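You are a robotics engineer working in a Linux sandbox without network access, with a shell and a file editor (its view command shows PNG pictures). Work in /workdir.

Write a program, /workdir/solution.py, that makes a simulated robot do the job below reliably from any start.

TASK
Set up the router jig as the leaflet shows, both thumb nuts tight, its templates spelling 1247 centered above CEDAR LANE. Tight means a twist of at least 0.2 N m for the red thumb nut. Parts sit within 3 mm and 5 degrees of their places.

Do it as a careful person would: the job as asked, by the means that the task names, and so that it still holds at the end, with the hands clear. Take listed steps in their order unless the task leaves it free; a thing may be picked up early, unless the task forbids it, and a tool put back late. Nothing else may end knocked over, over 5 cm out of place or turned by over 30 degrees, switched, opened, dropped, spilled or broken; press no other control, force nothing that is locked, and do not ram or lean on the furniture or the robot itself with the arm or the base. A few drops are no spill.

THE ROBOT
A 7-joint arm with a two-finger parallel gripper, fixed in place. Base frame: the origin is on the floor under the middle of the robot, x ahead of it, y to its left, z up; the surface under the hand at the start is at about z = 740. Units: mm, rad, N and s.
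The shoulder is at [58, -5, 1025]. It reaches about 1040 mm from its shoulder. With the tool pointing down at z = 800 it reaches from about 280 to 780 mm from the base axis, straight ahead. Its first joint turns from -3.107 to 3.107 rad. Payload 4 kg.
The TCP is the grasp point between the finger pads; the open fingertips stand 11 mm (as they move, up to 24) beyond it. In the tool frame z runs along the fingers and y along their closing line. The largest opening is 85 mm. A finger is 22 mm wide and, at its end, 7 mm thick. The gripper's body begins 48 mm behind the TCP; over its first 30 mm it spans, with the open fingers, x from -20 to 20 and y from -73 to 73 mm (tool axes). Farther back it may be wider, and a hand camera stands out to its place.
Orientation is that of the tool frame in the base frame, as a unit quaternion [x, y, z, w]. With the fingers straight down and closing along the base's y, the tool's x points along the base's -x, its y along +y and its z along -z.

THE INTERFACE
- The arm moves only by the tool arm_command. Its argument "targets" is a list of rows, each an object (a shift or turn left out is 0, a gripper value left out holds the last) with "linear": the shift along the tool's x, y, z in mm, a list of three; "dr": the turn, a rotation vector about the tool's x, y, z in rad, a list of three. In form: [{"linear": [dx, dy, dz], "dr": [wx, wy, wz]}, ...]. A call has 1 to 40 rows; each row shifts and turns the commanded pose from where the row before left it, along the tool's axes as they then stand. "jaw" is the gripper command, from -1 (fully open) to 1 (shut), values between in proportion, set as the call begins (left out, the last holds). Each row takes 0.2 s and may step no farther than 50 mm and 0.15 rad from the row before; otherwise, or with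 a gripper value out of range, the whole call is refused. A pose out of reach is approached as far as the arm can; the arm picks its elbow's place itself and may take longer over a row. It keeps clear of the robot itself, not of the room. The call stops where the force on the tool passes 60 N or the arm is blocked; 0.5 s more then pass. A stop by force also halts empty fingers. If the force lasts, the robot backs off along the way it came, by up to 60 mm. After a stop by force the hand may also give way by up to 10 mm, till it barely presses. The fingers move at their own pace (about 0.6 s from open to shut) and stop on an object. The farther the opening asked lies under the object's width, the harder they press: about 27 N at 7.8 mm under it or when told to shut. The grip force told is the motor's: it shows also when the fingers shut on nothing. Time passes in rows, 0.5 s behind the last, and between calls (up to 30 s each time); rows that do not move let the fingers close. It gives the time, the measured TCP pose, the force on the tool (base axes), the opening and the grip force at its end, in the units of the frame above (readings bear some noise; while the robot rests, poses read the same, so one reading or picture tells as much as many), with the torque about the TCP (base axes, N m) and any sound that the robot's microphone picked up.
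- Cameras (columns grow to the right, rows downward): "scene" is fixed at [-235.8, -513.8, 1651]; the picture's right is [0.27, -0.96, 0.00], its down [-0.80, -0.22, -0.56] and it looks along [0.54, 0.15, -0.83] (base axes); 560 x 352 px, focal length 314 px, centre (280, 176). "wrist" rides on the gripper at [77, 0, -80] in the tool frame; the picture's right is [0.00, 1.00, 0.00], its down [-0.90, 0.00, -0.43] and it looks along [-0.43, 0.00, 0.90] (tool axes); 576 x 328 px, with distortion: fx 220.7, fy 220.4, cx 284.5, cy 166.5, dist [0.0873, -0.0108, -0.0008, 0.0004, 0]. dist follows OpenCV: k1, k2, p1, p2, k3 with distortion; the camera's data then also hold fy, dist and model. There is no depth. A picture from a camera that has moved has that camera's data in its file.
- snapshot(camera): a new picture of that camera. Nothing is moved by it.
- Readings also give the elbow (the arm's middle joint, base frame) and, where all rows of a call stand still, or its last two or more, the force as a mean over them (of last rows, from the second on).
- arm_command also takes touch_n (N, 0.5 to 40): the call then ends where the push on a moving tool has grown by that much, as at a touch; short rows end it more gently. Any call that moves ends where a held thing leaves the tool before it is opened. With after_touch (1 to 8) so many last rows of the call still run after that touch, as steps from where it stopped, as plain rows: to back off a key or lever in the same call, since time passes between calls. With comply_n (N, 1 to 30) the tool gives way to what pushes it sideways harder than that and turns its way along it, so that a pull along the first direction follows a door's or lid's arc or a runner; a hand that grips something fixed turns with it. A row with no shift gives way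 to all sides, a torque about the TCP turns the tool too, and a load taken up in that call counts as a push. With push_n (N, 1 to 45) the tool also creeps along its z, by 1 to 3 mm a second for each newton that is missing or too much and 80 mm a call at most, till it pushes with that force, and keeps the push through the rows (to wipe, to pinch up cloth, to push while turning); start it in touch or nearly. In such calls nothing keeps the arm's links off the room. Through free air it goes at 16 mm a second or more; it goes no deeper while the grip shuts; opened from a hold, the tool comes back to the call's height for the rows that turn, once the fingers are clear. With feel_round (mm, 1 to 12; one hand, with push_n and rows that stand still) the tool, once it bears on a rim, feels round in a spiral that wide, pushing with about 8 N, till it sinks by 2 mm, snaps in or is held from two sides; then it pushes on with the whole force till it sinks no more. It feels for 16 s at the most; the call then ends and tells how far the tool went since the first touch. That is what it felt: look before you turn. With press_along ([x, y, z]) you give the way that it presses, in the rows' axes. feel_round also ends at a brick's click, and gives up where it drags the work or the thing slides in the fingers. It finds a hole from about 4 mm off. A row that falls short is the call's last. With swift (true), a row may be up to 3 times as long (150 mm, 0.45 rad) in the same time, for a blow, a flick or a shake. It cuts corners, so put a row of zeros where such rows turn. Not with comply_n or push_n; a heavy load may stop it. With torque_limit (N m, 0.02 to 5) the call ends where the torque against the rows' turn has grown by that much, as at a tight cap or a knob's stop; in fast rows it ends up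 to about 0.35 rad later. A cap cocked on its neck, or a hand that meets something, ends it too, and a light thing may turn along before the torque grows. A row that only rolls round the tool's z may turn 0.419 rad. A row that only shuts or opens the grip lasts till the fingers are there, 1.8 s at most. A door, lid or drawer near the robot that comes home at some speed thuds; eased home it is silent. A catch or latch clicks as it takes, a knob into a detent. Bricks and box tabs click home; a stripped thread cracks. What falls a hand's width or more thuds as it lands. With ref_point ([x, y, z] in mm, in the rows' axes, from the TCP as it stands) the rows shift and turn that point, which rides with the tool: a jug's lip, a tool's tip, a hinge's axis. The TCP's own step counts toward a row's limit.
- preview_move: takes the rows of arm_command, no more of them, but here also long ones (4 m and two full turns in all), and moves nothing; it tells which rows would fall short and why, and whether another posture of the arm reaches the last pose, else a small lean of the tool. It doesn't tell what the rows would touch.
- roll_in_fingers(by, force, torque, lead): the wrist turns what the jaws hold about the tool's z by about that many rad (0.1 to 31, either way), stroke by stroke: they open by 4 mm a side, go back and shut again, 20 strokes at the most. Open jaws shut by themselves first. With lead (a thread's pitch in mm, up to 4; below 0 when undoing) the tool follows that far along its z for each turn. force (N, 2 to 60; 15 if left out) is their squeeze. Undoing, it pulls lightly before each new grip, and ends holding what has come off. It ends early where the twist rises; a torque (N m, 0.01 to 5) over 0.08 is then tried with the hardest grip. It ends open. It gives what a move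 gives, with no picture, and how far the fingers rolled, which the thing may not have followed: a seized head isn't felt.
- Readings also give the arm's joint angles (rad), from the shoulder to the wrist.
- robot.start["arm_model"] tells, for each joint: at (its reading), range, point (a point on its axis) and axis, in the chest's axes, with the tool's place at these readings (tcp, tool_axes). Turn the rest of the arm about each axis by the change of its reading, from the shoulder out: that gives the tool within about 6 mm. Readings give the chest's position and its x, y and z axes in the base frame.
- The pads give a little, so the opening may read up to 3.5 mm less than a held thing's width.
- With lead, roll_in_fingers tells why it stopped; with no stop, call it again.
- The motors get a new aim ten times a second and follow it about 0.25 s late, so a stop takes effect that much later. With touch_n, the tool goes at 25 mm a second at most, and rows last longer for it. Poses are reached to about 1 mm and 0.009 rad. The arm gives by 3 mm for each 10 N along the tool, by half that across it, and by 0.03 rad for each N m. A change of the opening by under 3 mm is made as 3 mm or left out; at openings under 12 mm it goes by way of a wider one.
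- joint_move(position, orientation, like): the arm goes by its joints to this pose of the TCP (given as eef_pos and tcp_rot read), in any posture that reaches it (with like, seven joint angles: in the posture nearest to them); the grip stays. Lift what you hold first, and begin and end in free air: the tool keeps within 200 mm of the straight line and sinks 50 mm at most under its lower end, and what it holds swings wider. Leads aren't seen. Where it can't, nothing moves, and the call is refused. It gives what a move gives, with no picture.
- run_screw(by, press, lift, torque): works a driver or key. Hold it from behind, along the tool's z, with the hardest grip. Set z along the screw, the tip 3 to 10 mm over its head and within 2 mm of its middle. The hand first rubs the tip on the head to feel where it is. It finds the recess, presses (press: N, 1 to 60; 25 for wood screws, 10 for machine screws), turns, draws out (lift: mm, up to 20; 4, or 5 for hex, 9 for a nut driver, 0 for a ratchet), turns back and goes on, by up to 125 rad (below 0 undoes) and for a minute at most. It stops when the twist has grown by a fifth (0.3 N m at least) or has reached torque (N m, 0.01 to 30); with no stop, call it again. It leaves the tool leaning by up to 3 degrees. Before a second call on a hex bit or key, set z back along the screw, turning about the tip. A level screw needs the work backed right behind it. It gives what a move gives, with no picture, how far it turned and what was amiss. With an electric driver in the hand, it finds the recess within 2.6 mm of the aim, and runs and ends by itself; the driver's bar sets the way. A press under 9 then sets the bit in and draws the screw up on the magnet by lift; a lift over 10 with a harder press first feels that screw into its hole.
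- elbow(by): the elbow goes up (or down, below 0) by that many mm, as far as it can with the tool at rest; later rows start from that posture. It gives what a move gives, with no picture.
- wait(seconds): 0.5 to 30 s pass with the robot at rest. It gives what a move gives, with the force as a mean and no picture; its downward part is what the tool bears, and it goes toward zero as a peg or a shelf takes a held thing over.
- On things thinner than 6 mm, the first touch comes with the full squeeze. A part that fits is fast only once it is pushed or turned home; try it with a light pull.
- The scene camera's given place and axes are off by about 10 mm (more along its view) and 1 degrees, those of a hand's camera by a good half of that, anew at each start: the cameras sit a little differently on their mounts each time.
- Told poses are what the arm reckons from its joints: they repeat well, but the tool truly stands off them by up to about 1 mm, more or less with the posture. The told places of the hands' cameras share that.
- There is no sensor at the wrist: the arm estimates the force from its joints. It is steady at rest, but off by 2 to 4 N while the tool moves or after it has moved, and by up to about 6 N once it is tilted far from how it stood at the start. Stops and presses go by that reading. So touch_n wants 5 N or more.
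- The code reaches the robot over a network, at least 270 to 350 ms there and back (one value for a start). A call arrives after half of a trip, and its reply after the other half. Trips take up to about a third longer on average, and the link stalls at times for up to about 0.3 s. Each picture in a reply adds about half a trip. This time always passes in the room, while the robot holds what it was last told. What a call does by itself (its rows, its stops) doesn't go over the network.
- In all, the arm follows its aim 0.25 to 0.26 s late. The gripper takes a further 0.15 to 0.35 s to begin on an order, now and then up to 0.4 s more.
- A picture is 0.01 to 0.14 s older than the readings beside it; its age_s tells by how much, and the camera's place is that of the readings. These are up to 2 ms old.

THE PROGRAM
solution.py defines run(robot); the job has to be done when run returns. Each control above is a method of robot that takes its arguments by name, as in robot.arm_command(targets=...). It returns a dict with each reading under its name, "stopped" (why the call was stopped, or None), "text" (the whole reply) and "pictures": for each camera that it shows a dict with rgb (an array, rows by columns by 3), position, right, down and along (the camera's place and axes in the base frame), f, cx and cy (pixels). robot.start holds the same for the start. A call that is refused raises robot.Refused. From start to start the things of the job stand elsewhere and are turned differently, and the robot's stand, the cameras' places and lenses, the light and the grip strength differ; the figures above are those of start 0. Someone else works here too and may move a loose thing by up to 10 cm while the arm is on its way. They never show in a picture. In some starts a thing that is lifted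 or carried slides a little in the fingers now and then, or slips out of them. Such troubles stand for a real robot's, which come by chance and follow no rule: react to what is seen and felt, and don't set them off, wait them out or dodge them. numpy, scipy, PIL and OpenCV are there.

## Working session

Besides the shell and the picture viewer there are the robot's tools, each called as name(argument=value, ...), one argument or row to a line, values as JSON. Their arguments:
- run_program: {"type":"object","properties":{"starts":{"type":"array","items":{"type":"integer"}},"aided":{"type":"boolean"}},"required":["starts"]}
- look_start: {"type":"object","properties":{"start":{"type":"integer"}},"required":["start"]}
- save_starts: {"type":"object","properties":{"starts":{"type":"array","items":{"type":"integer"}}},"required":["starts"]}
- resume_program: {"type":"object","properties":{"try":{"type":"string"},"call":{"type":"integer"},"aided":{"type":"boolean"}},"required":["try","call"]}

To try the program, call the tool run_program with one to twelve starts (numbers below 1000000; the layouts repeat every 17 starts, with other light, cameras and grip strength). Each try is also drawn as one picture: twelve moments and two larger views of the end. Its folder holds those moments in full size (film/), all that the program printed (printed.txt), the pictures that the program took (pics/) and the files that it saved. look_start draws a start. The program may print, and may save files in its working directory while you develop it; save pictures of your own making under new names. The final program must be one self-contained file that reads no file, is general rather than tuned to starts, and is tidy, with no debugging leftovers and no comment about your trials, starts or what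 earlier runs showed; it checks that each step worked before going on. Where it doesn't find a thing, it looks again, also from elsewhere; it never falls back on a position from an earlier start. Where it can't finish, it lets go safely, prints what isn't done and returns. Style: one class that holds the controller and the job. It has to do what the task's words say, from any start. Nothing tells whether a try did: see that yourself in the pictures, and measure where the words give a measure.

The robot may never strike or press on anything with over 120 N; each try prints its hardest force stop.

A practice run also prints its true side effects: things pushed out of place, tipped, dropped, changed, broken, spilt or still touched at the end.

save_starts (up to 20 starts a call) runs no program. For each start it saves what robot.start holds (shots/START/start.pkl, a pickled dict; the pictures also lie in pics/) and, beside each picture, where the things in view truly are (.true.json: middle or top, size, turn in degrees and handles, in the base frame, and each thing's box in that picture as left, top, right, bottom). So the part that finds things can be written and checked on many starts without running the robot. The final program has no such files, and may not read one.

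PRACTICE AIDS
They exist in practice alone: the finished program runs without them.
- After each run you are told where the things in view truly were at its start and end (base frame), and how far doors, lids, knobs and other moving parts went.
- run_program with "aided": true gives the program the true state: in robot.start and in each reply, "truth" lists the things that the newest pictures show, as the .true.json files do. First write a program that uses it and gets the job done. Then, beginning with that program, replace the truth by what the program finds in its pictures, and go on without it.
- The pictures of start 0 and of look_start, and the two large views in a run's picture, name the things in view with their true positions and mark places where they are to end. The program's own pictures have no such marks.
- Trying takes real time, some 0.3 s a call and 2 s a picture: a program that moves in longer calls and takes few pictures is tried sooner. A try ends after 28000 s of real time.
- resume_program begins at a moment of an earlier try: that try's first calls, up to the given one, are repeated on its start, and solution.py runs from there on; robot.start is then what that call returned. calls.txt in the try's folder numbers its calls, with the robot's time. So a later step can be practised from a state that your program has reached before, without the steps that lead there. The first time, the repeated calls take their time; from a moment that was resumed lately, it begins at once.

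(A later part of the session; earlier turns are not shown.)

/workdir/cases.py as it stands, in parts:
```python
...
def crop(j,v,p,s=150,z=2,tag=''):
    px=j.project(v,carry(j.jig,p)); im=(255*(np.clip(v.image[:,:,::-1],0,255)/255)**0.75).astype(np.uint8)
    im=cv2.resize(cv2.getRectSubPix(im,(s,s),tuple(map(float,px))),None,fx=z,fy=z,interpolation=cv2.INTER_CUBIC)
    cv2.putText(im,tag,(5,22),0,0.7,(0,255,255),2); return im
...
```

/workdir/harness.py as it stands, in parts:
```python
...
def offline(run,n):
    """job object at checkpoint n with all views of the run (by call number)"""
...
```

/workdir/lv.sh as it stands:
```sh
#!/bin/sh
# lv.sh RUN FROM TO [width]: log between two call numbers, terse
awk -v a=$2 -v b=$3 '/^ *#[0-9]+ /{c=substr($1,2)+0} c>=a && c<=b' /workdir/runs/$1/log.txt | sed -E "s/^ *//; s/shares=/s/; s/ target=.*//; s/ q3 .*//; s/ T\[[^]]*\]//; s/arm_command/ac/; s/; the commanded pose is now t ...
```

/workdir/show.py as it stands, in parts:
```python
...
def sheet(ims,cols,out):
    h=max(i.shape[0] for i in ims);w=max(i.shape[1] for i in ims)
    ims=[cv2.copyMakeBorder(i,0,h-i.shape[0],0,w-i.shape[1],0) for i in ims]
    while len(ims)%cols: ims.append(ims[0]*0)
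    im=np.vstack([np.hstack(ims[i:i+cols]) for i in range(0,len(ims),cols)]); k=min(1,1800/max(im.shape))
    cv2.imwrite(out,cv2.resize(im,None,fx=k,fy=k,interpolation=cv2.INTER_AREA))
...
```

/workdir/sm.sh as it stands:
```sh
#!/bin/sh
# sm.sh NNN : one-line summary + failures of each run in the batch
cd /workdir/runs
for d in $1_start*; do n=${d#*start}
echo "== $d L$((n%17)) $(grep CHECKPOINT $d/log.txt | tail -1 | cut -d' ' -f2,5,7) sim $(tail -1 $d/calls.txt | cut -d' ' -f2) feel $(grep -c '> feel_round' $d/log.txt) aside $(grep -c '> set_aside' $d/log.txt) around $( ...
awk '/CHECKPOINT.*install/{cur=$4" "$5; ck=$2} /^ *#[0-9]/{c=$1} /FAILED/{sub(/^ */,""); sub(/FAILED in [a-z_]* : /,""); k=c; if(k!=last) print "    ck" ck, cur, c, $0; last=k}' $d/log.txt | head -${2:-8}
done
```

run_program(
  starts=[434,435,436,437,438,439,440,441,442,443,444,445],
)

```text
start 434: the program ran to its end; ended at 2069 s after 744 calls; force stops 0; side effects: none; picture: runs/035_start434/film.png
truly, at the start (base frame, mm): router jig bed middle [326.0, -428.0, 775.0], turned -135.0 degrees; narrow pin rail middle [140.0, -270.0, 764.0], turned -134.0 degrees; wide pin rail middle [177.0, -305.0, 764.0], turned -134.0 degrees; narrow pin rail middle [214.0, -340.0, 764.0], turned -134.0 degrees; clamp bar middle [621.0, -221.0, 753.0], turned 135.0 degrees; clamp bar middle [174.0, -720.0, 752.0], turned 95.0 degrees; number one template middle [511.0, -111.0, 753.0], turned -135.0 degrees; number two template middle [51.0, -571.0, 753.0], turned -135.0 degrees; number four template middle [411.0, -96.0, 753.0], turned -135.0 degrees; number seven template middle [-33.0, -655.0, 753.0], turned -135.0 degrees; letter c template middle [-49.0, -555.0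, 753.0], turned -135.0 degrees; letter e template middle [496.0, -11.0, 753.0], turned -135.0 degrees; letter d template middle [72.0, -788.0, 753.0], turned 41.0 degrees; letter a template middle [527.0, -212.0, 753.0], turned -135.0 degrees; letter r template middle [-31.0, -497.0, 753.0], turned 37.0 degrees; letter l template middle [417.0, -10.0, 751.0], turned -116.0 degrees
truly, at the end (base frame, mm): router jig bed middle [326.0, -428.0, 775.0], turned -135.0 degrees; narrow pin rail middle [284.0, -386.0, 787.0], turned -135.0 degrees; wide pin rail middle [326.0, -428.0, 787.0], turned -135.0 degrees; narrow pin rail middle [368.0, -471.0, 787.0], turned -135.0 degrees; clamp bar middle [471.0, -284.0, 794.0], turned 45.0 degrees; clamp bar middle [181.0, -573.0, 794.0], turned -135.0 degrees; number one template middle [391.0, -417.0, 794.0], turned -135.0 degrees; number two template middle [366.0, -443.0, 794.0], turned -135.0 degrees; number four template middle [340.0, -468.0, 794.0], turned -135.0 degrees; number seven template middle [315.0, -494.0, 794.0], turned -135.0 degrees; letter c template middle [413.0, -287.0, 794.0], turned -135.0 degrees; letter e template middle [387.0, -312.0, 794.0], turned -135.0 degrees; letter d template middle [362.0, -338.0, 794.0], turned -135.0 degrees; letter a template middle [235.0, -464.0, 794.0], turned -135.0 degrees; letter r template middle [311.0, -388.0, 794.0], turned -135.0 degrees; letter l template middle [260.0, -439.0, 794.0], turned -135.0 degrees
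The jig is set up: 1247 above CEDAR LANE, both nuts tight.

start 435: the program ran to its end; ended at 1950 s after 724 calls; force stops 0; side effects: none; picture: runs/035_start435/film.png
truly, at the start (base frame, mm): router jig bed middle [432.0, -393.0, 775.0], turned -135.0 degrees; narrow pin rail middle [279.0, -218.0, 764.0], turned -137.0 degrees; wide pin rail middle [314.0, -256.0, 764.0], turned -137.0 degrees; narrow pin rail middle [348.0, -293.0, 764.0], turned -137.0 degrees; clamp bar middle [774.0, -191.0, 752.0], turned -100.0 degrees; clamp bar middle [260.0, -693.0, 753.0], turned 156.0 degrees; number one template middle [617.0, -76.0, 753.0], turned -135.0 degrees; number two template middle [174.0, -539.0, 753.0], turned 126.0 degrees; number four template middle [473.0, -23.0, 750.0], turned 160.0 degrees; number seven template middle [73.0, -620.0, 753.0], turned -135.0 degrees; letter c template middle [57.0, -520.0, 753.0], turned -135.0 degrees; letter e template middle [613.0, 73.0, 751.0], turned 124.0 degrees; letter d template middle [216.0, -594.0, 753.0], turned -135.0 degrees; letter a template middle [634.0, -177.0, 753.0], turned -135.0 degrees; letter r template middle [100.0, -477.0, 753.0], turned -135.0 degrees; letter l template middle [559.0, -18.0, 753.0], turned -135.0 degrees
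truly, at the end (base frame, mm): router jig bed middle [432.0, -393.0, 775.0], turned -135.0 degrees; narrow pin rail middle [389.0, -351.0, 787.0], turned -135.0 degrees; wide pin rail middle [431.0, -393.0, 787.0], turned -135.0 degrees; narrow pin rail middle [474.0, -434.0, 787.0], turned -135.0 degrees; clamp bar middle [577.0, -248.0, 794.0], turned -135.0 degrees; clamp bar middle [287.0, -537.0, 794.0], turned -135.0 degrees; number one template middle [497.0, -381.0, 794.0], turned -134.0 degrees; number two template middle [471.0, -406.0, 794.0], turned -134.0 degrees; number four template middle [446.0, -432.0, 794.0], turned -135.0 degrees; number seven template middle [421.0, -458.0, 794.0], turned -135.0 degrees; letter c template middle [520.0, -251.0, 794.0], turned -135.0 degrees; letter e template middle [494.0, -276.0, 794.0], turned -135.0 degrees; letter d template middle [469.0, -302.0, 794.0], turned -135.0 degrees; letter a template middle [341.0, -429.0, 794.0], turned -135.0 degrees; letter r template middle [417.0, -353.0, 794.0], turned -135.0 degrees; letter l template middle [367.0, -404.0, 794.0], turned -135.0 degrees
The jig is set up: 1247 above CEDAR LANE, both nuts tight.

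start 436: the program ran to its end; ended at 1980 s after 709 calls; force stops 0; side effects: none; picture: runs/035_start436/film.png
truly, at the start (base frame, mm): router jig bed middle [483.0, 78.0, 775.0], turned -90.0 degrees; narrow pin rail middle [248.0, 78.0, 764.0], turned -90.0 degrees; wide pin rail middle [299.0, 78.0, 764.0], turned -90.0 degrees; narrow pin rail middle [350.0, 78.0, 764.0], turned -90.0 degrees; clamp bar middle [578.0, 414.0, 751.0], turned -7.0 degrees; clamp bar middle [554.0, -282.0, 753.0], turned -179.0 degrees; number one template middle [390.0, 433.0, 753.0], turned -90.0 degrees; number two template middle [352.0, -218.0, 753.0], turned 167.0 degrees; number four template middle [281.0, 369.0, 753.0], turned 55.0 degrees; number seven template middle [398.0, -344.0, 753.0], turned -89.0 degrees; letter c template middle [316.0, -285.0, 753.0], turned -89.0 degrees; letter e template middle [274.0, 527.0, 753.0], turned -163.0 degrees; letter d template middle [480.0, -223.0, 753.0], turned -89.0 degrees; letter a template middle [518.0, 523.0, 753.0], turned 177.0 degrees; letter r template middle [285.0, -222.0, 753.0], turned 176.0 degrees; letter l template middle [308.0, 433.0, 753.0], turned -90.0 degrees
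truly, at the end (base frame, mm): router jig bed middle [483.0, 78.0, 775.0], turned -90.0 degrees; narrow pin rail middle [423.0, 78.0, 787.0], turned -90.0 degrees; wide pin rail middle [483.0, 78.0, 787.0], turned -90.0 degrees; narrow pin rail middle [543.0, 78.0, 787.0], turned -90.0 degrees; clamp bar middle [482.0, -127.0, 794.0], turned -90.0 degrees; clamp bar middle [483.0, 283.0, 794.0], turned -90.0 degrees; number one template middle [521.0, 132.0, 794.0], turned -90.0 degrees; number two template middle [522.0, 96.0, 794.0], turned -90.0 degrees; number four template middle [521.0, 60.0, 794.0], turned -90.0 degrees; number seven template middle [522.0, 24.0, 794.0], turned -90.0 degrees; letter c template middle [444.0, 240.0, 794.0], turned -90.0 degrees; letter e template middle [444.0, 203.0, 794.0], turned -90.0 degrees; letter d template middle [445.0, 168.0, 794.0], turned -90.0 degrees; letter a template middle [444.0, 132.0, 794.0], turned -90.0 degrees; letter r template middle [444.0, 96.0, 794.0], turned -90.0 degrees; letter l template middle [444.0, 24.0, 794.0], turned -90.0 degrees
The jig is set up: 1247 above CEDAR LANE, both nuts tight.

start 437: the program ran to its end; ended at 2639 s after 465 calls; force stops 0; side effects: none; picture: runs/035_start437/film.png
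truly, at the start (base frame, mm): router jig bed middle [483.0, -22.0, 775.0], turned -90.0 degrees; narrow pin rail middle [258.0, -36.0, 764.0], turned -90.0 degrees; wide pin rail middle [308.0, -36.0, 764.0], turned -90.0 degrees; narrow pin rail middle [360.0, -36.0, 764.0], turned -90.0 degrees; clamp bar middle [560.0, 357.0, 753.0], turned -159.0 degrees; clamp bar middle [546.0, -377.0, 753.0], turned -180.0 degrees; number one template middle [390.0, 333.0, 753.0], turned -90.0 degrees; number two template middle [390.0, -317.0, 753.0], turned -90.0 degrees; number four template middle [304.0, 249.0, 753.0], turned -144.0 degrees; number seven template middle [390.0, -437.0, 753.0], turned -90.0 degrees; letter c template middle [308.0, -377.0, 753.0], turned -90.0 degrees; letter e template middle [308.0, 393.0, 753.0], turned -90.0 degrees; letter d template middle [473.0, -317.0, 753.0], turned -90.0 degrees; letter a template middle [473.0, 273.0, 753.0], turned -90.0 degrees; letter r template middle [291.0, -322.0, 753.0], turned 111.0 degrees; letter l template middle [308.0, 333.0, 753.0], turned -90.0 degrees
truly, at the end (base frame, mm): router jig bed middle [482.0, -22.0, 775.0], turned -90.0 degrees; narrow pin rail middle [422.0, -22.0, 787.0], turned -90.0 degrees; wide pin rail middle [482.0, -22.0, 787.0], turned -90.0 degrees; narrow pin rail middle [542.0, -22.0, 787.0], turned -90.0 degrees; clamp bar middle [482.0, 183.0, 794.0], turned 90.0 degrees; clamp bar middle [483.0, -226.0, 794.0], turned 90.0 degrees; number one template middle [390.0, 333.0, 753.0], turned -90.0 degrees; number two template middle [390.0, -317.0, 753.0], turned -90.0 degrees; number four template middle [304.0, 249.0, 753.0], turned -144.0 degrees; number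 seven template middle [390.0, -437.0, 753.0], turned -90.0 degrees; letter c template middle [308.0, -377.0, 753.0], turned -90.0 degrees; letter e template middle [308.0, 393.0, 753.0], turned -90.0 degrees; letter d template middle [473.0, -317.0, 753.0], turned -90.0 degrees; letter a template middle [473.0, 273.0, 753.0], turned -90.0 degrees; letter r template middle [291.0, -322.0, 753.0], turned 111.0 degrees; letter l template middle [308.0, 333.0, 753.0], turned -90.0 degrees
Stopped, as it does not get tight. Not done: thumb nut, digit 1, digit 2, digit 4, digit 7, letter C, letter E, letter D, letter A, letter R, letter L, letter A, letter N, letter E.

start 438: the program ran to its end; ended at 1788 s after 672 calls; force stops 0; side effects: none; picture: runs/035_start438/film.png
truly, at the start (base frame, mm): router jig bed middle [432.0, -322.0, 775.0], turned -135.0 degrees; narrow pin rail middle [261.0, -168.0, 764.0], turned -133.0 degrees; wide pin rail middle [298.0, -203.0, 764.0], turned -133.0 degrees; narrow pin rail middle [335.0, -238.0, 764.0], turned -133.0 degrees; clamp bar middle [799.0, -35.0, 752.0], turned 109.0 degrees; clamp bar middle [225.0, -617.0, 753.0], turned 135.0 degrees; number one template middle [617.0, -5.0, 753.0], turned -135.0 degrees; number two template middle [158.0, -465.0, 753.0], turned -135.0 degrees; number four template middle [499.0, 0.0, 753.0], turned -83.0 degrees; number seven template middle [78.0, -558.0, 753.0], turned 101.0 degrees; letter c template middle [98.0, -431.0, 753.0], turned -54.0 degrees; letter e template middle [602.0, 95.0, 753.0], turned -135.0 degrees; letter d template middle [179.0, -554.0, 753.0], turned 141.0 degrees; letter a template middle [652.0, -151.0, 753.0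], turned -60.0 degrees; letter r template middle [64.0, -362.0, 750.0], turned -25.0 degrees; letter l template middle [559.0, 53.0, 753.0], turned -135.0 degrees
truly, at the end (base frame, mm): router jig bed middle [432.0, -322.0, 775.0], turned -135.0 degrees; narrow pin rail middle [390.0, -279.0, 787.0], turned -135.0 degrees; wide pin rail middle [433.0, -322.0, 787.0], turned -135.0 degrees; narrow pin rail middle [475.0, -364.0, 787.0], turned -135.0 degrees; clamp bar middle [287.0, -466.0, 794.0], turned 45.0 degrees; clamp bar middle [578.0, -177.0, 794.0], turned -135.0 degrees; number one template middle [497.0, -311.0, 794.0], turned -135.0 degrees; number two template middle [472.0, -336.0, 794.0], turned -135.0 degrees; number four template middle [447.0, -362.0, 794.0], turned -135.0 degrees; number seven template middle [421.0, -387.0, 794.0], turned -135.0 degrees; letter c template middle [520.0, -180.0, 794.0], turned -135.0 degrees; letter e template middle [494.0, -205.0, 794.0], turned -135.0 degrees; letter d template middle [469.0, -231.0, 794.0], turned -135.0 degrees; letter a template middle [341.0, -359.0, 794.0], turned -135.0 degrees; letter r template middle [418.0, -282.0, 794.0], turned -135.0 degrees; letter l template middle [367.0, -333.0, 794.0], turned -135.0 degrees
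The jig is set up: 1247 above CEDAR LANE, both nuts tight.

start 439: the program ran to its end; ended at 1710 s after 664 calls; force stops 0; side effects: none; picture: runs/035_start439/film.png
truly, at the start (base frame, mm): router jig bed middle [467.0, -357.0, 775.0], turned -135.0 degrees; narrow pin rail middle [312.0, -179.0, 764.0], turned -134.0 degrees; wide pin rail middle [349.0, -215.0, 764.0], turned -134.0 degrees; narrow pin rail middle [385.0, -250.0, 764.0], turned -134.0 degrees; clamp bar middle [763.0, -151.0, 753.0], turned 135.0 degrees; clamp bar middle [222.0, -713.0, 753.0], turned -67.0 degrees; number one template middle [653.0, -40.0, 753.0], turned -135.0 degrees; number two template middle [193.0, -500.0, 753.0], turned -135.0 degrees; number four template middle [552.0, -25.0, 753.0], turned -135.0 degrees; number seven template middle [108.0, -585.0, 753.0], turned -135.0 degrees; letter c template middle [93.0, -484.0, 753.0], turned -135.0 degrees; letter e template middle [625.0, 86.0, 753.0], turned -129.0 degrees; letter d template middle [233.0, -564.0, 753.0], turned 89.0 degrees; letter a template middle [669.0, -142.0, 753.0], turned -135.0 degrees; letter r template middle [135.0, -442.0, 753.0], turned -135.0 degrees; letter l template middle [595.0, 18.0, 753.0], turned -135.0 degrees
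truly, at the end (base frame, mm): router jig bed middle [468.0, -357.0, 775.0], turned -135.0 degrees; narrow pin rail middle [425.0, -315.0, 787.0], turned -135.0 degrees; wide pin rail middle [468.0, -357.0, 787.0], turned -135.0 degrees; narrow pin rail middle [510.0, -399.0, 787.0], turned -135.0 degrees; clamp bar middle [613.0, -213.0, 794.0], turned 45.0 degrees; clamp bar middle [323.0, -502.0, 794.0], turned 45.0 degrees; number one template middle [533.0, -346.0, 794.0], turned -135.0 degrees; number two template middle [508.0, -371.0, 794.0], turned -135.0 degrees; number four template middle [482.0, -397.0, 794.0], turned -135.0 degrees; number seven template middle [456.0, -422.0, 794.0], turned -135.0 degrees; letter c template middle [555.0, -215.0, 794.0], turned -135.0 degrees; letter e template middle [530.0, -240.0, 794.0], turned -135.0 degrees; letter d template middle [504.0, -266.0, 794.0], turned -135.0 degrees; letter a template middle [479.0, -292.0, 794.0], turned -135.0 degrees; letter r template middle [453.0, -317.0, 794.0], turned -135.0 degrees; letter l template middle [402.0, -368.0, 794.0], turned -135.0 degrees
The jig is set up: 1247 above CEDAR LANE, both nuts tight.

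start 440: the program ran to its end; ended at 1840 s after 675 calls; force stops 0; side effects: none; picture: runs/035_start440/film.png
truly, at the start (base frame, mm): router jig bed middle [467.0, -357.0, 775.0], turned -135.0 degrees; narrow pin rail middle [289.0, -204.0, 764.0], turned -133.0 degrees; wide pin rail middle [326.0, -239.0, 764.0], turned -133.0 degrees; narrow pin rail middle [363.0, -274.0, 764.0], turned -133.0 degrees; clamp bar middle [852.0, -101.0, 753.0], turned 149.0 degrees; clamp bar middle [238.0, -711.0, 753.0], turned -64.0 degrees; number one template middle [668.0, -38.0, 753.0], turned -133.0 degrees; number two template middle [311.0, -616.0, 753.0], turned -79.0 degrees; number four template middle [541.0, -6.0, 753.0], turned 166.0 degrees; number seven template middle [101.0, -587.0, 753.0], turned -134.0 degrees; letter c template middle [83.0, -487.0, 753.0], turned -134.0 degrees; letter e template middle [611.0, 108.0, 750.0], turned 56.0 degrees; letter d template middle [203.0, -603.0, 753.0], turned -24.0 degrees; letter a template middle [677.0, -152.0, 753.0], turned -54.0 degrees; letter r template middle [124.0, -444.0, 753.0], turned -134.0 degrees; letter l template middle [608.0, 18.0, 753.0], turned -133.0 degrees
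truly, at the end (base frame, mm): router jig bed middle [467.0, -357.0, 775.0], turned -135.0 degrees; narrow pin rail middle [425.0, -314.0, 787.0], turned -135.0 degrees; wide pin rail middle [468.0, -357.0, 787.0], turned -135.0 degrees; narrow pin rail middle [510.0, -400.0, 787.0], turned -135.0 degrees; clamp bar middle [612.0, -213.0, 794.0], turned 45.0 degrees; clamp bar middle [322.0, -502.0, 794.0], turned 45.0 degrees; number one template middle [533.0, -346.0, 794.0], turned -135.0 degrees; number two template middle [507.0, -372.0, 794.0], turned -135.0 degrees; number four template middle [481.0, -397.0, 794.0], turned -135.0 degrees; number seven template middle [456.0, -423.0, 794.0], turned -135.0 degrees; letter c template middle [555.0, -216.0, 794.0], turned -135.0 degrees; letter e template middle [530.0, -241.0, 794.0], turned -135.0 degrees; letter d template middle [504.0, -266.0, 794.0], turned -135.0 degrees; letter a template middle [478.0, -292.0, 794.0], turned -135.0 degrees; letter r template middle [453.0, -317.0, 794.0], turned -135.0 degrees; letter l template middle [402.0, -368.0, 794.0], turned -135.0 degrees
The jig is set up: 1247 above CEDAR LANE, both nuts tight.

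start 441: the program ran to its end; ended at 1821 s after 693 calls; force stops 0; side effects: none; picture: runs/035_start441/film.png
truly, at the start (base frame, mm): router jig bed middle [538.0, -357.0, 775.0], turned -135.0 degrees; narrow pin rail middle [372.0, -191.0, 764.0], turned -135.0 degrees; wide pin rail middle [408.0, -227.0, 764.0], turned -135.0 degrees; narrow pin rail middle [510.0, -217.0, 762.0], turned -136.0 degrees; clamp bar middle [834.0, -151.0, 753.0], turned 135.0 degrees; clamp bar middle [369.0, -671.0, 749.0], turned 135.0 degrees; number one template middle [723.0, -40.0, 753.0], turned -135.0 degrees; number two template middle [264.0, -504.0, 753.0], turned -137.0 degrees; number four template middle [597.0, -44.0, 753.0], turned 46.0 degrees; number seven template middle [175.0, -609.0, 753.0], turned -138.0 degrees; letter c template middle [164.0, -486.0, 753.0], turned -137.0 degrees; letter e template middle [744.0, 89.0, 750.0], turned -148.0 degrees; letter d template middle [314.0, -586.0, 753.0], turned -64.0 degrees; letter a template middle [740.0, -142.0, 753.0], turned -135.0 degrees; letter r template middle [207.0, -445.0, 753.0], turned -137.0 degrees; letter l template middle [650.0, 69.0, 753.0], turned -117.0 degrees
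truly, at the end (base frame, mm): router jig bed middle [538.0, -357.0, 775.0], turned -135.0 degrees; narrow pin rail middle [496.0, -315.0, 787.0], turned -135.0 degrees; wide pin rail middle [538.0, -358.0, 787.0], turned -135.0 degrees; narrow pin rail middle [580.0, -400.0, 787.0], turned -135.0 degrees; clamp bar middle [683.0, -213.0, 794.0], turned 45.0 degrees; clamp bar middle [394.0, -502.0, 794.0], turned -135.0 degrees; number one template middle [604.0, -346.0, 794.0], turned -135.0 degrees; number two template middle [578.0, -372.0, 794.0], turned -135.0 degrees; number four template middle [553.0, -398.0, 794.0], turned -135.0 degrees; number seven template middle [527.0, -423.0, 794.0], turned -135.0 degrees; letter c template middle [625.0, -216.0, 794.0], turned -135.0 degrees; letter e template middle [600.0, -241.0, 794.0], turned -136.0 degrees; letter d template middle [574.0, -267.0, 794.0], turned -135.0 degrees; letter a template middle [550.0, -292.0, 794.0], turned -135.0 degrees; letter r template middle [524.0, -317.0, 794.0], turned -135.0 degrees; letter l template middle [473.0, -368.0, 794.0], turned -135.0 degrees
The jig is set up: 1247 above CEDAR LANE, both nuts tight.

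start 442: the program ran to its end; ended at 1800 s after 706 calls; force stops 0; side effects: none; picture: runs/035_start442/film.png
truly, at the start (base frame, mm): router jig bed middle [397.0, -357.0, 775.0], turned -135.0 degrees; narrow pin rail middle [230.0, -191.0, 764.0], turned -135.0 degrees; wide pin rail middle [266.0, -227.0, 764.0], turned -135.0 degrees; narrow pin rail middle [303.0, -263.0, 764.0], turned -135.0 degrees; clamp bar middle [692.0, -151.0, 753.0], turned 135.0 degrees; clamp bar middle [186.0, -658.0, 753.0], turned 137.0 degrees; number one template middle [582.0, -40.0, 753.0], turned -135.0 degrees; number two template middle [113.0, -508.0, 753.0], turned -133.0 degrees; number four template middle [455.0, -37.0, 753.0], turned 155.0 degrees; number seven template middle [31.0, -596.0, 753.0], turned -133.0 degrees; letter c template middle [29.0, -500.0, 753.0], turned 46.0 degrees; letter e template middle [566.0, 60.0, 753.0], turned -135.0 degrees; letter d template middle [153.0, -594.0, 753.0], turned -78.0 degrees; letter a template middle [598.0, -142.0, 753.0], turned -135.0 degrees; letter r template middle [53.0, -452.0, 753.0], turned -133.0 degrees; letter l template middle [487.0, 57.0, 751.0], turned -159.0 degrees
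truly, at the end (base frame, mm): router jig bed middle [396.0, -357.0, 775.0], turned -135.0 degrees; narrow pin rail middle [354.0, -315.0, 787.0], turned -135.0 degrees; wide pin rail middle [397.0, -358.0, 787.0], turned -135.0 degrees; narrow pin rail middle [438.0, -400.0, 787.0], turned -135.0 degrees; clamp bar middle [542.0, -213.0, 794.0], turned 45.0 degrees; clamp bar middle [251.0, -503.0, 794.0], turned -135.0 degrees; number one template middle [462.0, -347.0, 794.0], turned -135.0 degrees; number two template middle [436.0, -372.0, 794.0], turned -135.0 degrees; number four template middle [410.0, -397.0, 794.0], turned -135.0 degrees; number seven template middle [385.0, -423.0, 794.0], turned -135.0 degrees; letter c template middle [484.0, -216.0, 794.0], turned -135.0 degrees; letter e template middle [459.0, -242.0, 794.0], turned -135.0 degrees; letter d template middle [433.0, -267.0, 794.0], turned -135.0 degrees; letter a template middle [408.0, -292.0, 794.0], turned -135.0 degrees; letter r template middle [382.0, -318.0, 794.0], turned -135.0 degrees; letter l template middle [331.0, -369.0, 794.0], turned -135.0 degrees
The jig is set up: 1247 above CEDAR LANE, both nuts tight.

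start 443: the program ran to its end; ended at 1949 s after 695 calls; force stops 0; side effects: none; picture: runs/035_start443/film.png
truly, at the start (base frame, mm): router jig bed middle [483.0, 78.0, 775.0], turned -90.0 degrees; narrow pin rail middle [258.0, 82.0, 764.0], turned -90.0 degrees; wide pin rail middle [309.0, 83.0, 764.0], turned -90.0 degrees; narrow pin rail middle [360.0, 83.0, 764.0], turned -90.0 degrees; clamp bar middle [554.0, 541.0, 752.0], turned -177.0 degrees; clamp bar middle [546.0, -288.0, 753.0], turned 178.0 degrees; number one template middle [390.0, 433.0, 753.0], turned -90.0 degrees; number two template middle [406.0, -222.0, 753.0], turned 97.0 degrees; number four template middle [308.0, 373.0, 753.0], turned -90.0 degrees; number seven template middle [504.0, -293.0, 753.0], turned -4.0 degrees; letter c template middle [299.0, -243.0, 753.0], turned -158.0 degrees; letter e template middle [289.0, 537.0, 751.0], turned -66.0 degrees; letter d template middle [475.0, -225.0, 753.0], turned -92.0 degrees; letter a template middle [473.0, 373.0, 753.0], turned -90.0 degrees; letter r template middle [381.0, -347.0, 753.0], turned -57.0 degrees; letter l template middle [308.0, 433.0, 753.0], turned -90.0 degrees
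truly, at the end (base frame, mm): router jig bed middle [483.0, 78.0, 775.0], turned -90.0 degrees; narrow pin rail middle [423.0, 78.0, 787.0], turned -90.0 degrees; wide pin rail middle [483.0, 78.0, 787.0], turned -90.0 degrees; narrow pin rail middle [543.0, 79.0, 787.0], turned -90.0 degrees; clamp bar middle [483.0, 284.0, 794.0], turned -90.0 degrees; clamp bar middle [484.0, -127.0, 794.0], turned -90.0 degrees; number one template middle [521.0, 132.0, 794.0], turned -90.0 degrees; number two template middle [522.0, 96.0, 794.0], turned -90.0 degrees; number four template middle [522.0, 60.0, 794.0], turned -90.0 degrees; number seven template middle [521.0, 24.0, 794.0], turned -90.0 degrees; letter c template middle [445.0, 240.0, 794.0], turned -90.0 degrees; letter e template middle [445.0, 204.0, 794.0], turned -90.0 degrees; letter d template middle [445.0, 168.0, 794.0], turned -90.0 degrees; letter a template middle [444.0, 132.0, 794.0], turned -90.0 degrees; letter r template middle [445.0, 96.0, 794.0], turned -90.0 degrees; letter l template middle [445.0, 24.0, 794.0], turned -90.0 degrees
The jig is set up: 1247 above CEDAR LANE, both nuts tight.

start 444: the program ran to its end; ended at 1936 s after 730 calls; force stops 0; side effects: none; picture: runs/035_start444/film.png
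truly, at the start (base frame, mm): router jig bed middle [397.0, -428.0, 775.0], turned -135.0 degrees; narrow pin rail middle [365.0, -125.0, 763.0], turned 44.0 degrees; wide pin rail middle [273.0, -281.0, 764.0], turned -138.0 degrees; narrow pin rail middle [307.0, -319.0, 764.0], turned -138.0 degrees; clamp bar middle [692.0, -221.0, 753.0], turned 135.0 degrees; clamp bar middle [159.0, -782.0, 753.0], turned -162.0 degrees; number one template middle [582.0, -111.0, 753.0], turned -135.0 degrees; number two template middle [108.0, -562.0, 753.0], turned -131.0 degrees; number four template middle [482.0, -95.0, 753.0], turned -135.0 degrees; number seven template middle [77.0, -687.0, 753.0], turned 60.0 degrees; letter c template middle [7.0, -554.0, 753.0], turned -131.0 degrees; letter e template middle [594.0, 20.0, 752.0], turned -90.0 degrees; letter d template middle [142.0, -631.0, 753.0], turned 129.0 degrees; letter a template middle [598.0, -212.0, 753.0], turned -135.0 degrees; letter r template middle [46.0, -509.0, 753.0], turned -131.0 degrees; letter l template middle [524.0, -53.0, 753.0], turned -135.0 degrees
truly, at the end (base frame, mm): router jig bed middle [396.0, -428.0, 775.0], turned -135.0 degrees; narrow pin rail middle [354.0, -386.0, 787.0], turned 45.0 degrees; wide pin rail middle [396.0, -428.0, 787.0], turned -135.0 degrees; narrow pin rail middle [439.0, -470.0, 787.0], turned -135.0 degrees; clamp bar middle [542.0, -284.0, 794.0], turned 45.0 degrees; clamp bar middle [251.0, -572.0, 794.0], turned -135.0 degrees; number one template middle [462.0, -417.0, 794.0], turned -135.0 degrees; number two template middle [436.0, -443.0, 794.0], turned -135.0 degrees; number four template middle [410.0, -468.0, 794.0], turned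 -135.0 degrees; number seven template middle [385.0, -493.0, 794.0], turned -135.0 degrees; letter c template middle [484.0, -286.0, 794.0], turned -135.0 degrees; letter e template middle [458.0, -312.0, 794.0], turned -135.0 degrees; letter d template middle [433.0, -337.0, 794.0], turned -135.0 degrees; letter a template middle [305.0, -464.0, 794.0], turned -135.0 degrees; letter r template middle [382.0, -388.0, 794.0], turned -135.0 degrees; letter l template middle [331.0, -439.0, 794.0], turned -135.0 degrees
The jig is set up: 1247 above CEDAR LANE, both nuts tight.

start 445: the program ran to its end; ended at 1796 s after 655 calls; force stops 0; side effects: none; picture: runs/035_start445/film.png
truly, at the start (base frame, mm): router jig bed middle [397.0, -357.0, 775.0], turned -135.0 degrees; narrow pin rail middle [215.0, -197.0, 764.0], turned -132.0 degrees; wide pin rail middle [252.0, -231.0, 764.0], turned -132.0 degrees; narrow pin rail middle [290.0, -265.0, 764.0], turned -132.0 degrees; clamp bar middle [692.0, -151.0, 753.0], turned 135.0 degrees; clamp bar middle [204.0, -688.0, 752.0], turned 115.0 degrees; number one template middle [582.0, -40.0, 753.0], turned -135.0 degrees; number two template middle [122.0, -500.0, 753.0], turned -135.0 degrees; number four template middle [482.0, -25.0, 753.0], turned -135.0 degrees; number seven template middle [-8.0, -567.0, 753.0], turned -31.0 degrees; letter c template middle [22.0, -484.0, 753.0], turned -135.0 degrees; letter e template middle [589.0, 71.0, 753.0], turned -55.0 degrees; letter d template middle [163.0, -600.0, 753.0], turned 41.0 degrees; letter a template middle [591.0, -148.0, 753.0], turned -67.0 degrees; letter r template middle [64.0, -442.0, 753.0], turned -135.0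 degrees; letter l template middle [489.0, 55.0, 752.0], turned 49.0 degrees
truly, at the end (base frame, mm): router jig bed middle [396.0, -357.0, 775.0], turned -135.0 degrees; narrow pin rail middle [354.0, -315.0, 787.0], turned -135.0 degrees; wide pin rail middle [397.0, -358.0, 787.0], turned -135.0 degrees; narrow pin rail middle [439.0, -399.0, 787.0], turned -135.0 degrees; clamp bar middle [542.0, -213.0, 794.0], turned 45.0 degrees; clamp bar middle [252.0, -503.0, 794.0], turned -135.0 degrees; number one template middle [462.0, -346.0, 794.0], turned -135.0 degrees; number two template middle [437.0, -372.0, 794.0], turned -135.0 degrees; number four template middle [411.0, -398.0, 794.0], turned -135.0 degrees; number seven template middle [386.0, -423.0, 794.0], turned -135.0 degrees; letter c template middle [484.0, -216.0, 794.0], turned -136.0 degrees; letter e template middle [459.0, -242.0, 794.0], turned -135.0 degrees; letter d template middle [433.0, -267.0, 794.0], turned -135.0 degrees; letter a template middle [408.0, -292.0, 794.0], turned -135.0 degrees; letter r template middle [382.0, -317.0, 794.0], turned -135.0 degrees; letter l template middle [332.0, -369.0, 794.0], turned -135.0 degrees
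The jig is set up: 1247 above CEDAR LANE, both nuts tight.
```

```bash
cd /workdir && ./sm.sh 035 6 | cut -c1-150; grep -n "CHECKPOINT" runs/035_start437/log.txt | cut -c1-110 | tail -16
```

```text
== 035_start434 L9 735 rail>, rail>, sim 2069.3 feel 0 aside 1 around 1: The jig is set up: 1247 above CEDAR LANE, both nuts tight.
    ck98 [<narrow rail>] #112 a move was stopped: stopped in row 10: the held thing left the tool; the commanded pose is now the measured one
    ck664 [<letter N>] #680 it is not seen in the fingers
== 035_start435 L10 715 rail>, rail>, sim 1950.1 feel 6 aside 0 around 1: The jig is set up: 1247 above CEDAR LANE, both nuts tight.
    ck271 [<thumb nut>] #278 it is not seen under the hand
    ck271 [<thumb nut>] #293 it is no longer where it was
== 035_start436 L11 700 rail>, rail>, sim 1979.5 feel 3 aside 0 around 0: The jig is set up: 1247 above CEDAR LANE, both nuts tight.
== 035_start437 L12 CHECKPOINT [<thumb (481.48 sim 2638.8 feel 0 aside 1 around 2: Stopped, as it does not get tight. Not done: thumb nut, digit 1, di
    ck145 [<clamp bar>] #152 it is not seen under the hand
    ck145 [<clamp bar>] #170 it is no longer where it was
    ck249 [<thumb nut>] #261 a move was stopped: stopped in row 4: the held thing left the tool; the commanded pose is now the measured one
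    ck249 [<thumb nut>] #284 it is not seen in the fingers
    ck249 [<thumb nut>] #408 a move was stopped: the arm fell short
    ck249 [<thumb nut>] #464 it does not get tight
== 035_start438 L13 663 rail>, rail>, sim 1787.6 feel 1 aside 1 around 0: The jig is set up: 1247 above CEDAR LANE, both nuts tight.
== 035_start439 L14 655 rail>, rail>, sim 1710.3 feel 0 aside 0 around 1: The jig is set up: 1247 above CEDAR LANE, both nuts tight.
    ck528 [<letter L>] #535 it is not seen under the hand
    ck528 [<letter L>] #554 it is no longer where it was
== 035_start440 L15 666 rail>, rail>, sim 1839.4 feel 1 aside 0 around 1: The jig is set up: 1247 above CEDAR LANE, both nuts tight.
    ck201 [<thumb nut>] #215 it is no longer where it was
== 035_start441 L16 684 rail>, rail>, sim 1820.7 feel 1 aside 0 around 0: The jig is set up: 1247 above CEDAR LANE, both nuts tight.
== 035_start442 L0 696 rail>, rail>, sim 1799.6 feel 1 aside 1 around 1: The jig is set up: 1247 above CEDAR LANE, both nuts tight.
    ck550 [<letter L>] #566 a move was stopped: stopped in row 4: the held thing left the tool; the commanded pose is now the measured one
== 035_start443 L1 686 rail>, rail>, sim 1948.6 feel 0 aside 0 around 2: The jig is set up: 1247 above CEDAR LANE, both nuts tight.
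    ck387 [<digit 7>] #400 a move was stopped: stopped in row 4: the held thing left the tool; the commanded pose is now the measured one
    ck634 [<letter E>] #651 a move was stopped: the held thing left the tool; the commanded pose is now the measured one
== 035_start444 L2 721 rail>, rail>, sim 1936.1 feel 2 aside 0 around 2: The jig is set up: 1247 above CEDAR LANE, both nuts tight.
    ck452 [<letter E>] #467 a move was stopped: the held thing left the tool; the commanded pose is now the measured one
    ck499 [<letter D>] #512 a move was stopped: stopped in row 4: the held thing left the tool; the commanded pose is now the measured one
== 035_start445 L3 646 rail>, rail>, sim 1795.4 feel 0 aside 0 around 1: The jig is set up: 1247 above CEDAR LANE, both nuts tight.
    ck335 [<digit 4>] #342 it is not seen under the hand
    ck335 [<digit 4>] #361 it is no longer where it was
311:CHECKPOINT 145 install [<clamp bar>] real 358s cpu 42s
394: CHECKPOINT 185 insert [(482.54 -226.89 799.32 y-0.04 t0.02), 22.00] real 422s cpu 51s
428:CHECKPOINT 199 install [<thumb nut>] real 440s cpu 53s
454: CHECKPOINT 210 insert [(482.81 183.11 814.41 y-120.04 t0.02), 12.00] real 453s cpu 55s
486: CHECKPOINT 221 turn_nut [<thumb nut (482.56 183.27 820.48 y-119.93 t0.00)>] real 466s cpu 56s
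541:CHECKPOINT 249 install [<thumb nut>] real 654s cpu 59s
567: CHECKPOINT 260 insert [(482.54 -226.89 814.32 y89.96 t0.02), 12.00] real 667s cpu 62s
574: CHECKPOINT 261 recover [] real 668s cpu 62s
608: CHECKPOINT 277 insert [(482.54 -226.89 814.32 y-30.04 t0.02), 12.00] real 692s cpu 68s
634: CHECKPOINT 284 recover [] real 701s cpu 68s
677: CHECKPOINT 306 insert [(482.54 -226.89 814.32 y-0.04 t0.02), 12.00] real 730s cpu 70s
711: CHECKPOINT 320 turn_nut [<thumb nut (482.44 -226.89 813.09 y-0.05 t0.00)>] real 747s cpu 71s
784: CHECKPOINT 363 turn_nut [<thumb nut (481.89 -227.41 813.83 y-0.05 t0.00)>] real 981s cpu 74s
844: CHECKPOINT 393 turn_nut [<thumb nut (481.66 -227.29 813.46 y-0.05 t0.00)>] real 1230s cpu 77s
905: CHECKPOINT 424 turn_nut [<thumb nut (481.56 -227.04 813.58 y-0.05 t0.00)>] real 1477s cpu 80s
964: CHECKPOINT 453 turn_nut [<thumb nut (481.48 -226.86 813.64 y-0.05 t0.00)>] real 1704s cpu 83s
```

```bash
cd /workdir && ./lv.sh 035_start437 249 364 190 | grep -v "^< fit" | cut -c1-190 | head -120
```

```text
< locate   (-205.23 -0.67 35.12 yaw -29.89 pitch -0.01 roll 0.01)
< find  <thumb nut (472.79 -436.18 765.27 y71.74 t0.00)> 
#250 852s joint_move  -> [521.4, -363.9, 839.8] F[0.8, -0.6, -1.6] w85.2
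#252 854s ac[3]  -> [455.8, -424.5, 838.4] F[0.6, -0.2, -0.3] w85.2
< locate   (415.29 -9.93 -14.42 yaw 161.78 pitch 0.01 roll -0.01)
< plan  <hold=(-0.00 -0.00 15.25 y180.00 t180.00) opening=33 depth=8.50 cost=0.22
#254 857s ac[1]  -> [455.8, -425.2, 850.6] F[0.8, -1.1, -0.9] w85.2
#255 859s ac[5] {jaw: 0.22} -> [472.1, -436.9, 819.0] F[0.6, 0.2, -0.2] w33.5
#257 862s ac[2] {touch_n: 12.0} -> [472.0, -437.2, 795.8] F[0.1, 0.4, -0.6] w33.5
#258 864s ac[6] {touch_n: 6.0} -> [473.6, -436.7, 779.2] F[-0.3, 0.3, 0.6] w33.2
#259 865s ac[1] {jaw: 1.0} -> [473.7, -436.7, 779.3] F[-0.2, 0.3, 0.5] w23.9
#260 867s ac[4]  -> [473.4, -436.3, 794.3] F[-0.4, -0.1, -0.8] w23.9
#261 869s ac[14]  -> [473.6, -436.8, 853.5] F[-0.1, 1.2, -0.6] w0.0
TEXT stopped in row 4: the held thing left the tool
FAILED in insert : a move was stopped: stopped in row 4: the held thing left the tool
> recover []
> look_around [<thumb nut (473.43 -437.40 838.05 y71.74 t0.16)>]
#262 870s ac[5] {jaw: -1.0} -> [521.9, -364.1, 1004.4] F[0.5, 0.1, -0.8] w85.2
#264 872s ac[3]  -> [456.9, -425.7, 1004.5] F[0.1, 0.3, -0.5] w85.2
< find  <thumb nut (502.02 -414.98 755.07 y-66.27 t8.06)> 
#266 881s joint_move  -> [455.2, -406.2, 843.6] F[0.4, 0.0, -0.5] w85.2
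#267 882s ac[1]  -> [455.4, -406.5, 839.1] F[0.2, 0.1, -0.3] w85.2
#269 884s ac[3]  -> [515.9, -341.5, 838.6] F[-0.5, -0.3, -1.5] w85.2
< locate   (392.79 19.81 -14.70 yaw 23.77 pitch -0.02 roll 0.00)
< plan  <hold=(0.00 0.00 15.25 y0.00 t180.00) opening=33 depth=8.50 cost=0.13
#271 887s ac[1]  -> [516.2, -340.6, 850.3] F[-0.2, 0.3, -1.8] w85.2
#272 889s ac[6] {jaw: 0.22} -> [502.5, -415.1, 818.2] F[0.6, 0.2, 0.1] w32.9
#274 892s ac[2] {touch_n: 12.0} -> [502.5, -414.3, 795.3] F[0.0, 0.4, 0.8] w32.9
#275 894s ac[6] {touch_n: 6.0} -> [502.4, -414.5, 779.0] F[-0.4, 0.3, 0.1] w32.9
#276 895s ac[1] {jaw: 1.0} -> [502.4, -414.7, 779.5] F[-0.4, 0.3, 0.2] w25.7
#277 897s ac[4]  -> [502.1, -414.6, 794.5] F[-0.9, 1.3, -1.2] w25.7
#278 900s ac[13]  -> [482.9, -226.2, 846.7] F[-1.1, 0.9, -0.4] w25.7
< check_grip   grip (0.22 -0.22 -16.10 yaw -0.09 pitch -11.87 roll 0.01) in jig (204.56 0.41 52.28 yaw 59.91 pitch -11.74 roll 0.08)
#280 903s ac[4]  -> [485.5, -228.0, 846.9] F[-1.2, 0.6, 0.3] w25.7
#281 904s ac[7] {touch_n: 6.0} -> [485.7, -228.2, 842.5] F[-0.2, 0.1, 1.6] w25.7
TEXT stopped in row 5: TOUCH
< check_grip   grip (0.06 -0.21 -16.04 yaw -0.09 pitch -14.15 roll 0.02) in jig (204.86 0.24 48.47 yaw 60.11 pitch -2.27 roll 0.03)
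#283 907s ac[6] {touch_n: 6.0} -> [485.8, -228.4, 842.0] F[-0.4, -0.1, 0.1] w25.1
TEXT stopped in row 4: TOUCH
FAILED in insert : it is not seen in the fingers
> recover []
> set_aside []
#285 908s ac[1]  -> [485.3, -228.4, 857.4] F[-0.1, -1.1, -1.3] w25.1
#286 911s joint_move  -> [312.1, -35.9, 856.1] F[1.3, -0.5, -0.1] w24.5
#287 913s ac[3]  -> [312.0, -35.9, 802.0] F[0.0, -0.9, -1.3] w24.5
#288 916s ac[15] {touch_n: 6.0} -> [311.8, -36.0, 780.9] F[1.2, -0.1, 0.5] w23.9
TEXT stopped in row 11: TOUCH
#289 917s ac[1] {jaw: 0.25} -> [311.8, -36.0, 780.9] F[1.1, -0.1, 0.3] w32.5
#290 919s ac[4]  -> [317.4, -36.5, 820.7] F[0.7, -0.4, -0.6] w32.5
< release  <thumb nut (308.00 -36.25 765.31 y0.04 t0.28)> 
< set_aside  <thumb nut (308.00 -36.25 765.31 y0.04 t0.28)> 
< find  <thumb nut (308.00 -36.25 765.31 y0.04 t0.28)> 
#291 921s ac[4]  -> [317.0, -35.8, 854.2] F[0.0, -0.2, -1.7] w32.5
#292 928s joint_move  -> [312.6, -35.9, 853.9] F[0.0, -0.2, -0.7] w32.5
#293 930s ac[3] {jaw: -1.0} -> [312.6, -36.1, 839.4] F[0.3, -0.3, -0.3] w85.2
#295 931s ac[1]  -> [312.6, -35.9, 846.6] F[0.6, -0.2, -1.1] w85.2
#296 947s joint_move  -> [346.1, -82.3, 846.2] F[-0.2, 0.0, -0.4] w85.2
#297 948s ac[1]  -> [346.4, -82.4, 838.4] F[0.3, 0.3, 0.5] w85.2
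< locate   (14.63 -177.47 -14.49 yaw 90.07 pitch -0.01 roll -0.01)
< plan  <hold=(0.85 -0.49 14.60 y-120.00 t177.14) opening=33 depth=8.50 cost=2.04
#299 952s ac[1]  -> [345.5, -82.6, 851.0] F[0.3, 0.5, -0.1] w85.2
#300 956s joint_move  -> [308.1, -38.4, 850.5] F[1.1, -0.1, 0.1] w85.2
#301 957s ac[2] {jaw: 0.22} -> [308.0, -37.7, 818.3] F[0.4, 0.6, -0.9] w32.9
#303 959s ac[2] {touch_n: 12.0} -> [306.2, -36.7, 795.0] F[-0.5, 0.2, -0.1] w32.9
#304 961s ac[6] {touch_n: 6.0} -> [306.6, -37.1, 779.3] F[-0.1, 0.1, 0.5] w32.9
#305 963s ac[1] {jaw: 1.0} -> [306.6, -37.1, 779.3] F[0.0, 0.1, 0.4] w25.7
#306 964s ac[4]  -> [306.3, -36.8, 794.0] F[0.5, -0.1, -2.0] w25.7
#307 968s ac[15]  -> [482.7, -226.8, 847.1] F[0.1, 0.0, 0.0] w25.7
< check_grip   grip (0.40 -0.39 -15.41 yaw 120.04 pitch -1.49 roll 0.49) in jig (205.04 -0.35 53.38 yaw 90.33 pitch -1.60 roll 0.54)
#309 970s ac[3]  -> [483.3, -225.9, 846.7] F[0.1, -0.2, -0.9] w25.7
#310 972s ac[5]  -> [483.2, -227.1, 846.3] F[0.0, 0.7, 0.1] w25.7
#311 974s ac[5]  -> [483.6, -226.0, 846.5] F[-0.1, 0.8, -0.6] w25.7
#312 976s ac[5]  -> [483.3, -226.5, 846.8] F[-0.6, 0.3, -0.8] w25.7
#313 978s ac[8] {touch_n: 6.0} -> [483.1, -226.9, 830.9] F[0.1, 0.7, 3.2] w25.7
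#314 980s ac[1] {jaw: 0.25} -> [482.8, -226.8, 829.1] F[0.4, 0.6, -0.1] w31.9
#315 982s ac[4]  -> [483.4, -226.6, 869.6] F[0.4, 0.9, -1.2] w31.9
< release  <thumb nut (482.19 -227.13 815.51 y-0.05 t0.21)> 
< insert  <thumb nut (482.19 -227.13 815.51 y-0.05 t0.21)> 
< find  <thumb nut (482.19 -227.13 815.51 y-0.05 t0.21)> 
#316 986s joint_move  -> [548.3, -189.5, 882.0] F[-0.2, -0.7, -1.2] w31.9
#317 988s ac[1] {jaw: -1.0} -> [548.0, -189.1, 881.9] F[0.0, -0.6, -0.8] w85.2
#319 990s ac[3]  -> [505.2, -268.3, 882.2] F[1.2, 0.7, -0.5] w85.2
< locate   (25.40 57.04 22.20 yaw -169.88 pitch -4.72 roll -19.49)
#321 1001s joint_move  -> [482.6, -227.2, 853.0] F[-0.7, -0.6, -0.9] w85.2
#322 1003s ac[4] {jaw: 0.13} -> [482.1, -227.0, 826.9] F[-1.7, 0.0, 0.8] w37.2
#323 1065s roll_in_fingers {by: 15, lead: 1.0, torque: 0.4} -> [483.0, -227.1, 826.7] F[-0.2, -0.4, -0.5] w39.7
TEXT mean force: [-0.19, -0.46, -0.22] | fingers rolled: 14.992 | strokes: 6
#324 1067s ac[5]  -> [482.0, -226.5, 826.7] F[0.1, 0.4, -0.5] w39.7
#325 1069s ac[5]  -> [481.9, -227.5, 826.5] F[0.3, 0.0, 0.1] w39.7
#326 1071s ac[5]  -> [482.2, -226.4, 827.1] F[1.7, 0.7, -0.4] w39.7
#327 1073s ac[5]  -> [482.0, -226.5, 827.3] F[0.3, 0.8, 0.2] w39.7
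#328 1075s ac[5]  -> [481.7, -226.8, 827.2] F[0.0, 0.1, -1.1] w39.7
#329 1077s ac[5]  -> [481.7, -226.2, 826.7] F[-0.6, -0.6, -1.0] w39.7
#330 1079s ac[5]  -> [481.5, -226.3, 827.0] F[-0.1, 0.6, -0.2] w39.7
#331 1081s ac[5]  -> [482.0, -226.5, 827.2] F[-0.4, 0.0, -1.3] w39.7
#332 1083s ac[5]  -> [481.5, -226.6, 826.8] F[0.4, 0.3, -0.5] w39.7
#333 1084s ac[5]  -> [481.5, -226.4, 826.9] F[0.0, 0.2, -0.5] w39.7
#334 1086s ac[5]  -> [481.7, -226.8, 826.6] F[0.9, 1.3, -0.8] w39.7
#335 1088s ac[5]  -> [481.6, -226.6, 827.1] F[0.2, 0.9, -1.3] w39.7
#336 1090s ac[5]  -> [481.9, -226.3, 827.1] F[0.5, 0.3, -1.3] w39.7
#337 1092s ac[5]  -> [481.8, -226.9, 826.6] F[0.2, 0.2, -0.3] w39.7
#338 1094s ac[5]  -> [482.0, -226.7, 826.7] F[0.0, 0.5, -1.2] w39.7
#339 1154s roll_in_fingers {by: 15, lead: 1.0, torque: 0.4} -> [482.9, -226.0, 826.0] F[0.4, 0.1, -0.6] w38.4
TEXT mean force: [0.57, 0.01, -0.56] | fingers rolled: 13.788 | strokes: 5
#340 1156s ac[5]  -> [482.3, -226.7, 827.2] F[0.4, 0.7, -0.7] w38.4
#341 1228s roll_in_fingers {by: 15, lead: 1.0, torque: 0.4} -> [482.6, -226.3, 828.3] F[0.4, 0.3, -1.5] w37.2
TEXT mean force: [0.46, 0.15, -1.38] | fingers rolled: 14.992 | strokes: 6
#342 1230s ac[5]  -> [482.4, -226.5, 827.0] F[0.0, 0.9, 0.0] w37.2
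#343 1289s roll_in_fingers {by: 15, lead: 1.0, torque: 0.4} -> [482.3, -226.2, 827.0] F[0.7, 0.5, -0.6] w37.2
TEXT mean force: [0.63, 0.5, -0.6] | fingers rolled: 13.265 | strokes: 5
#344 1291s ac[1] {jaw: 1.0} -> [482.4, -226.2, 827.0] F[0.7, 0.6, -0.5] w23.9
#345 1294s ac[12] {torque_limit: 0.25} -> [482.5, -226.4, 827.0] F[1.1, 0.8, 0.5] w23.9
#346 1296s ac[1] {jaw: 0.13} -> [482.5, -226.5, 827.0] F[0.1, 0.4, -0.1] w37.2
#347 1298s ac[5]  -> [482.0, -226.6, 866.5] F[0.6, -0.3, -0.7] w37.2
< turn_nut  False 
> check_jig []
#348 1299s ac[3]  -> [480.8, -226.4, 921.3] F[-0.3, 0.1, -2.1] w37.2
#349 1309s joint_move  -> [423.5, -20.2, 985.1] F[-1.3, 0.5, -2.2] w37.2
#350 1311s ac[1] {jaw: -1.0} -> [423.5, -20.3, 985.0] F[-1.2, 0.5, -2.2] w85.2
< find_bed  [0.57, (480.00 -60.00 778.00 y-90.00 t0.00)] 
```

```bash
cd /workdir && cat > t55.py <<'X'
from cases import *
from show import sheet
import sys
run='035_start437'; j,V=offline(run,320)
ims=[]
for k in sorted(V):
    if k in map(int,sys.argv[1:]): ims.append(crop(j,V[k],(205,0,30),90,3.3,str(k)))
print([k for k in V if k>255]); sheet(ims,5,'v/a.png')
X
python3 t55.py 309 310 317 319 360 362 390 392 461 463 246 248 244
```

```text
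[256, 263, 265, 268, 270, 273, 279, 282, 284, 294, 298, 302, 308, 318, 320, 351, 353, 355, 357, 359, 361, 363, 381, 383, 385, 387, 389, 391, 393, 412, 414, 416, 418, 420, 422, 424, 441, 443, 445, 447, 449, 451, 453]Traceback (most recent call last):
  File "/workdir/t55.py", line 8, in <module>
    print([k for k in V if k>255]); sheet(ims,5,'v/a.png')
                                    ~~~~~^^^^^^^^^^^^^^^^^
  File "/workdir/show.py", line 3, in sheet
    h=max(i.shape[0] for i in ims);w=max(i.shape[1] for i in ims)
ValueError: max() iterable argument is empty
```

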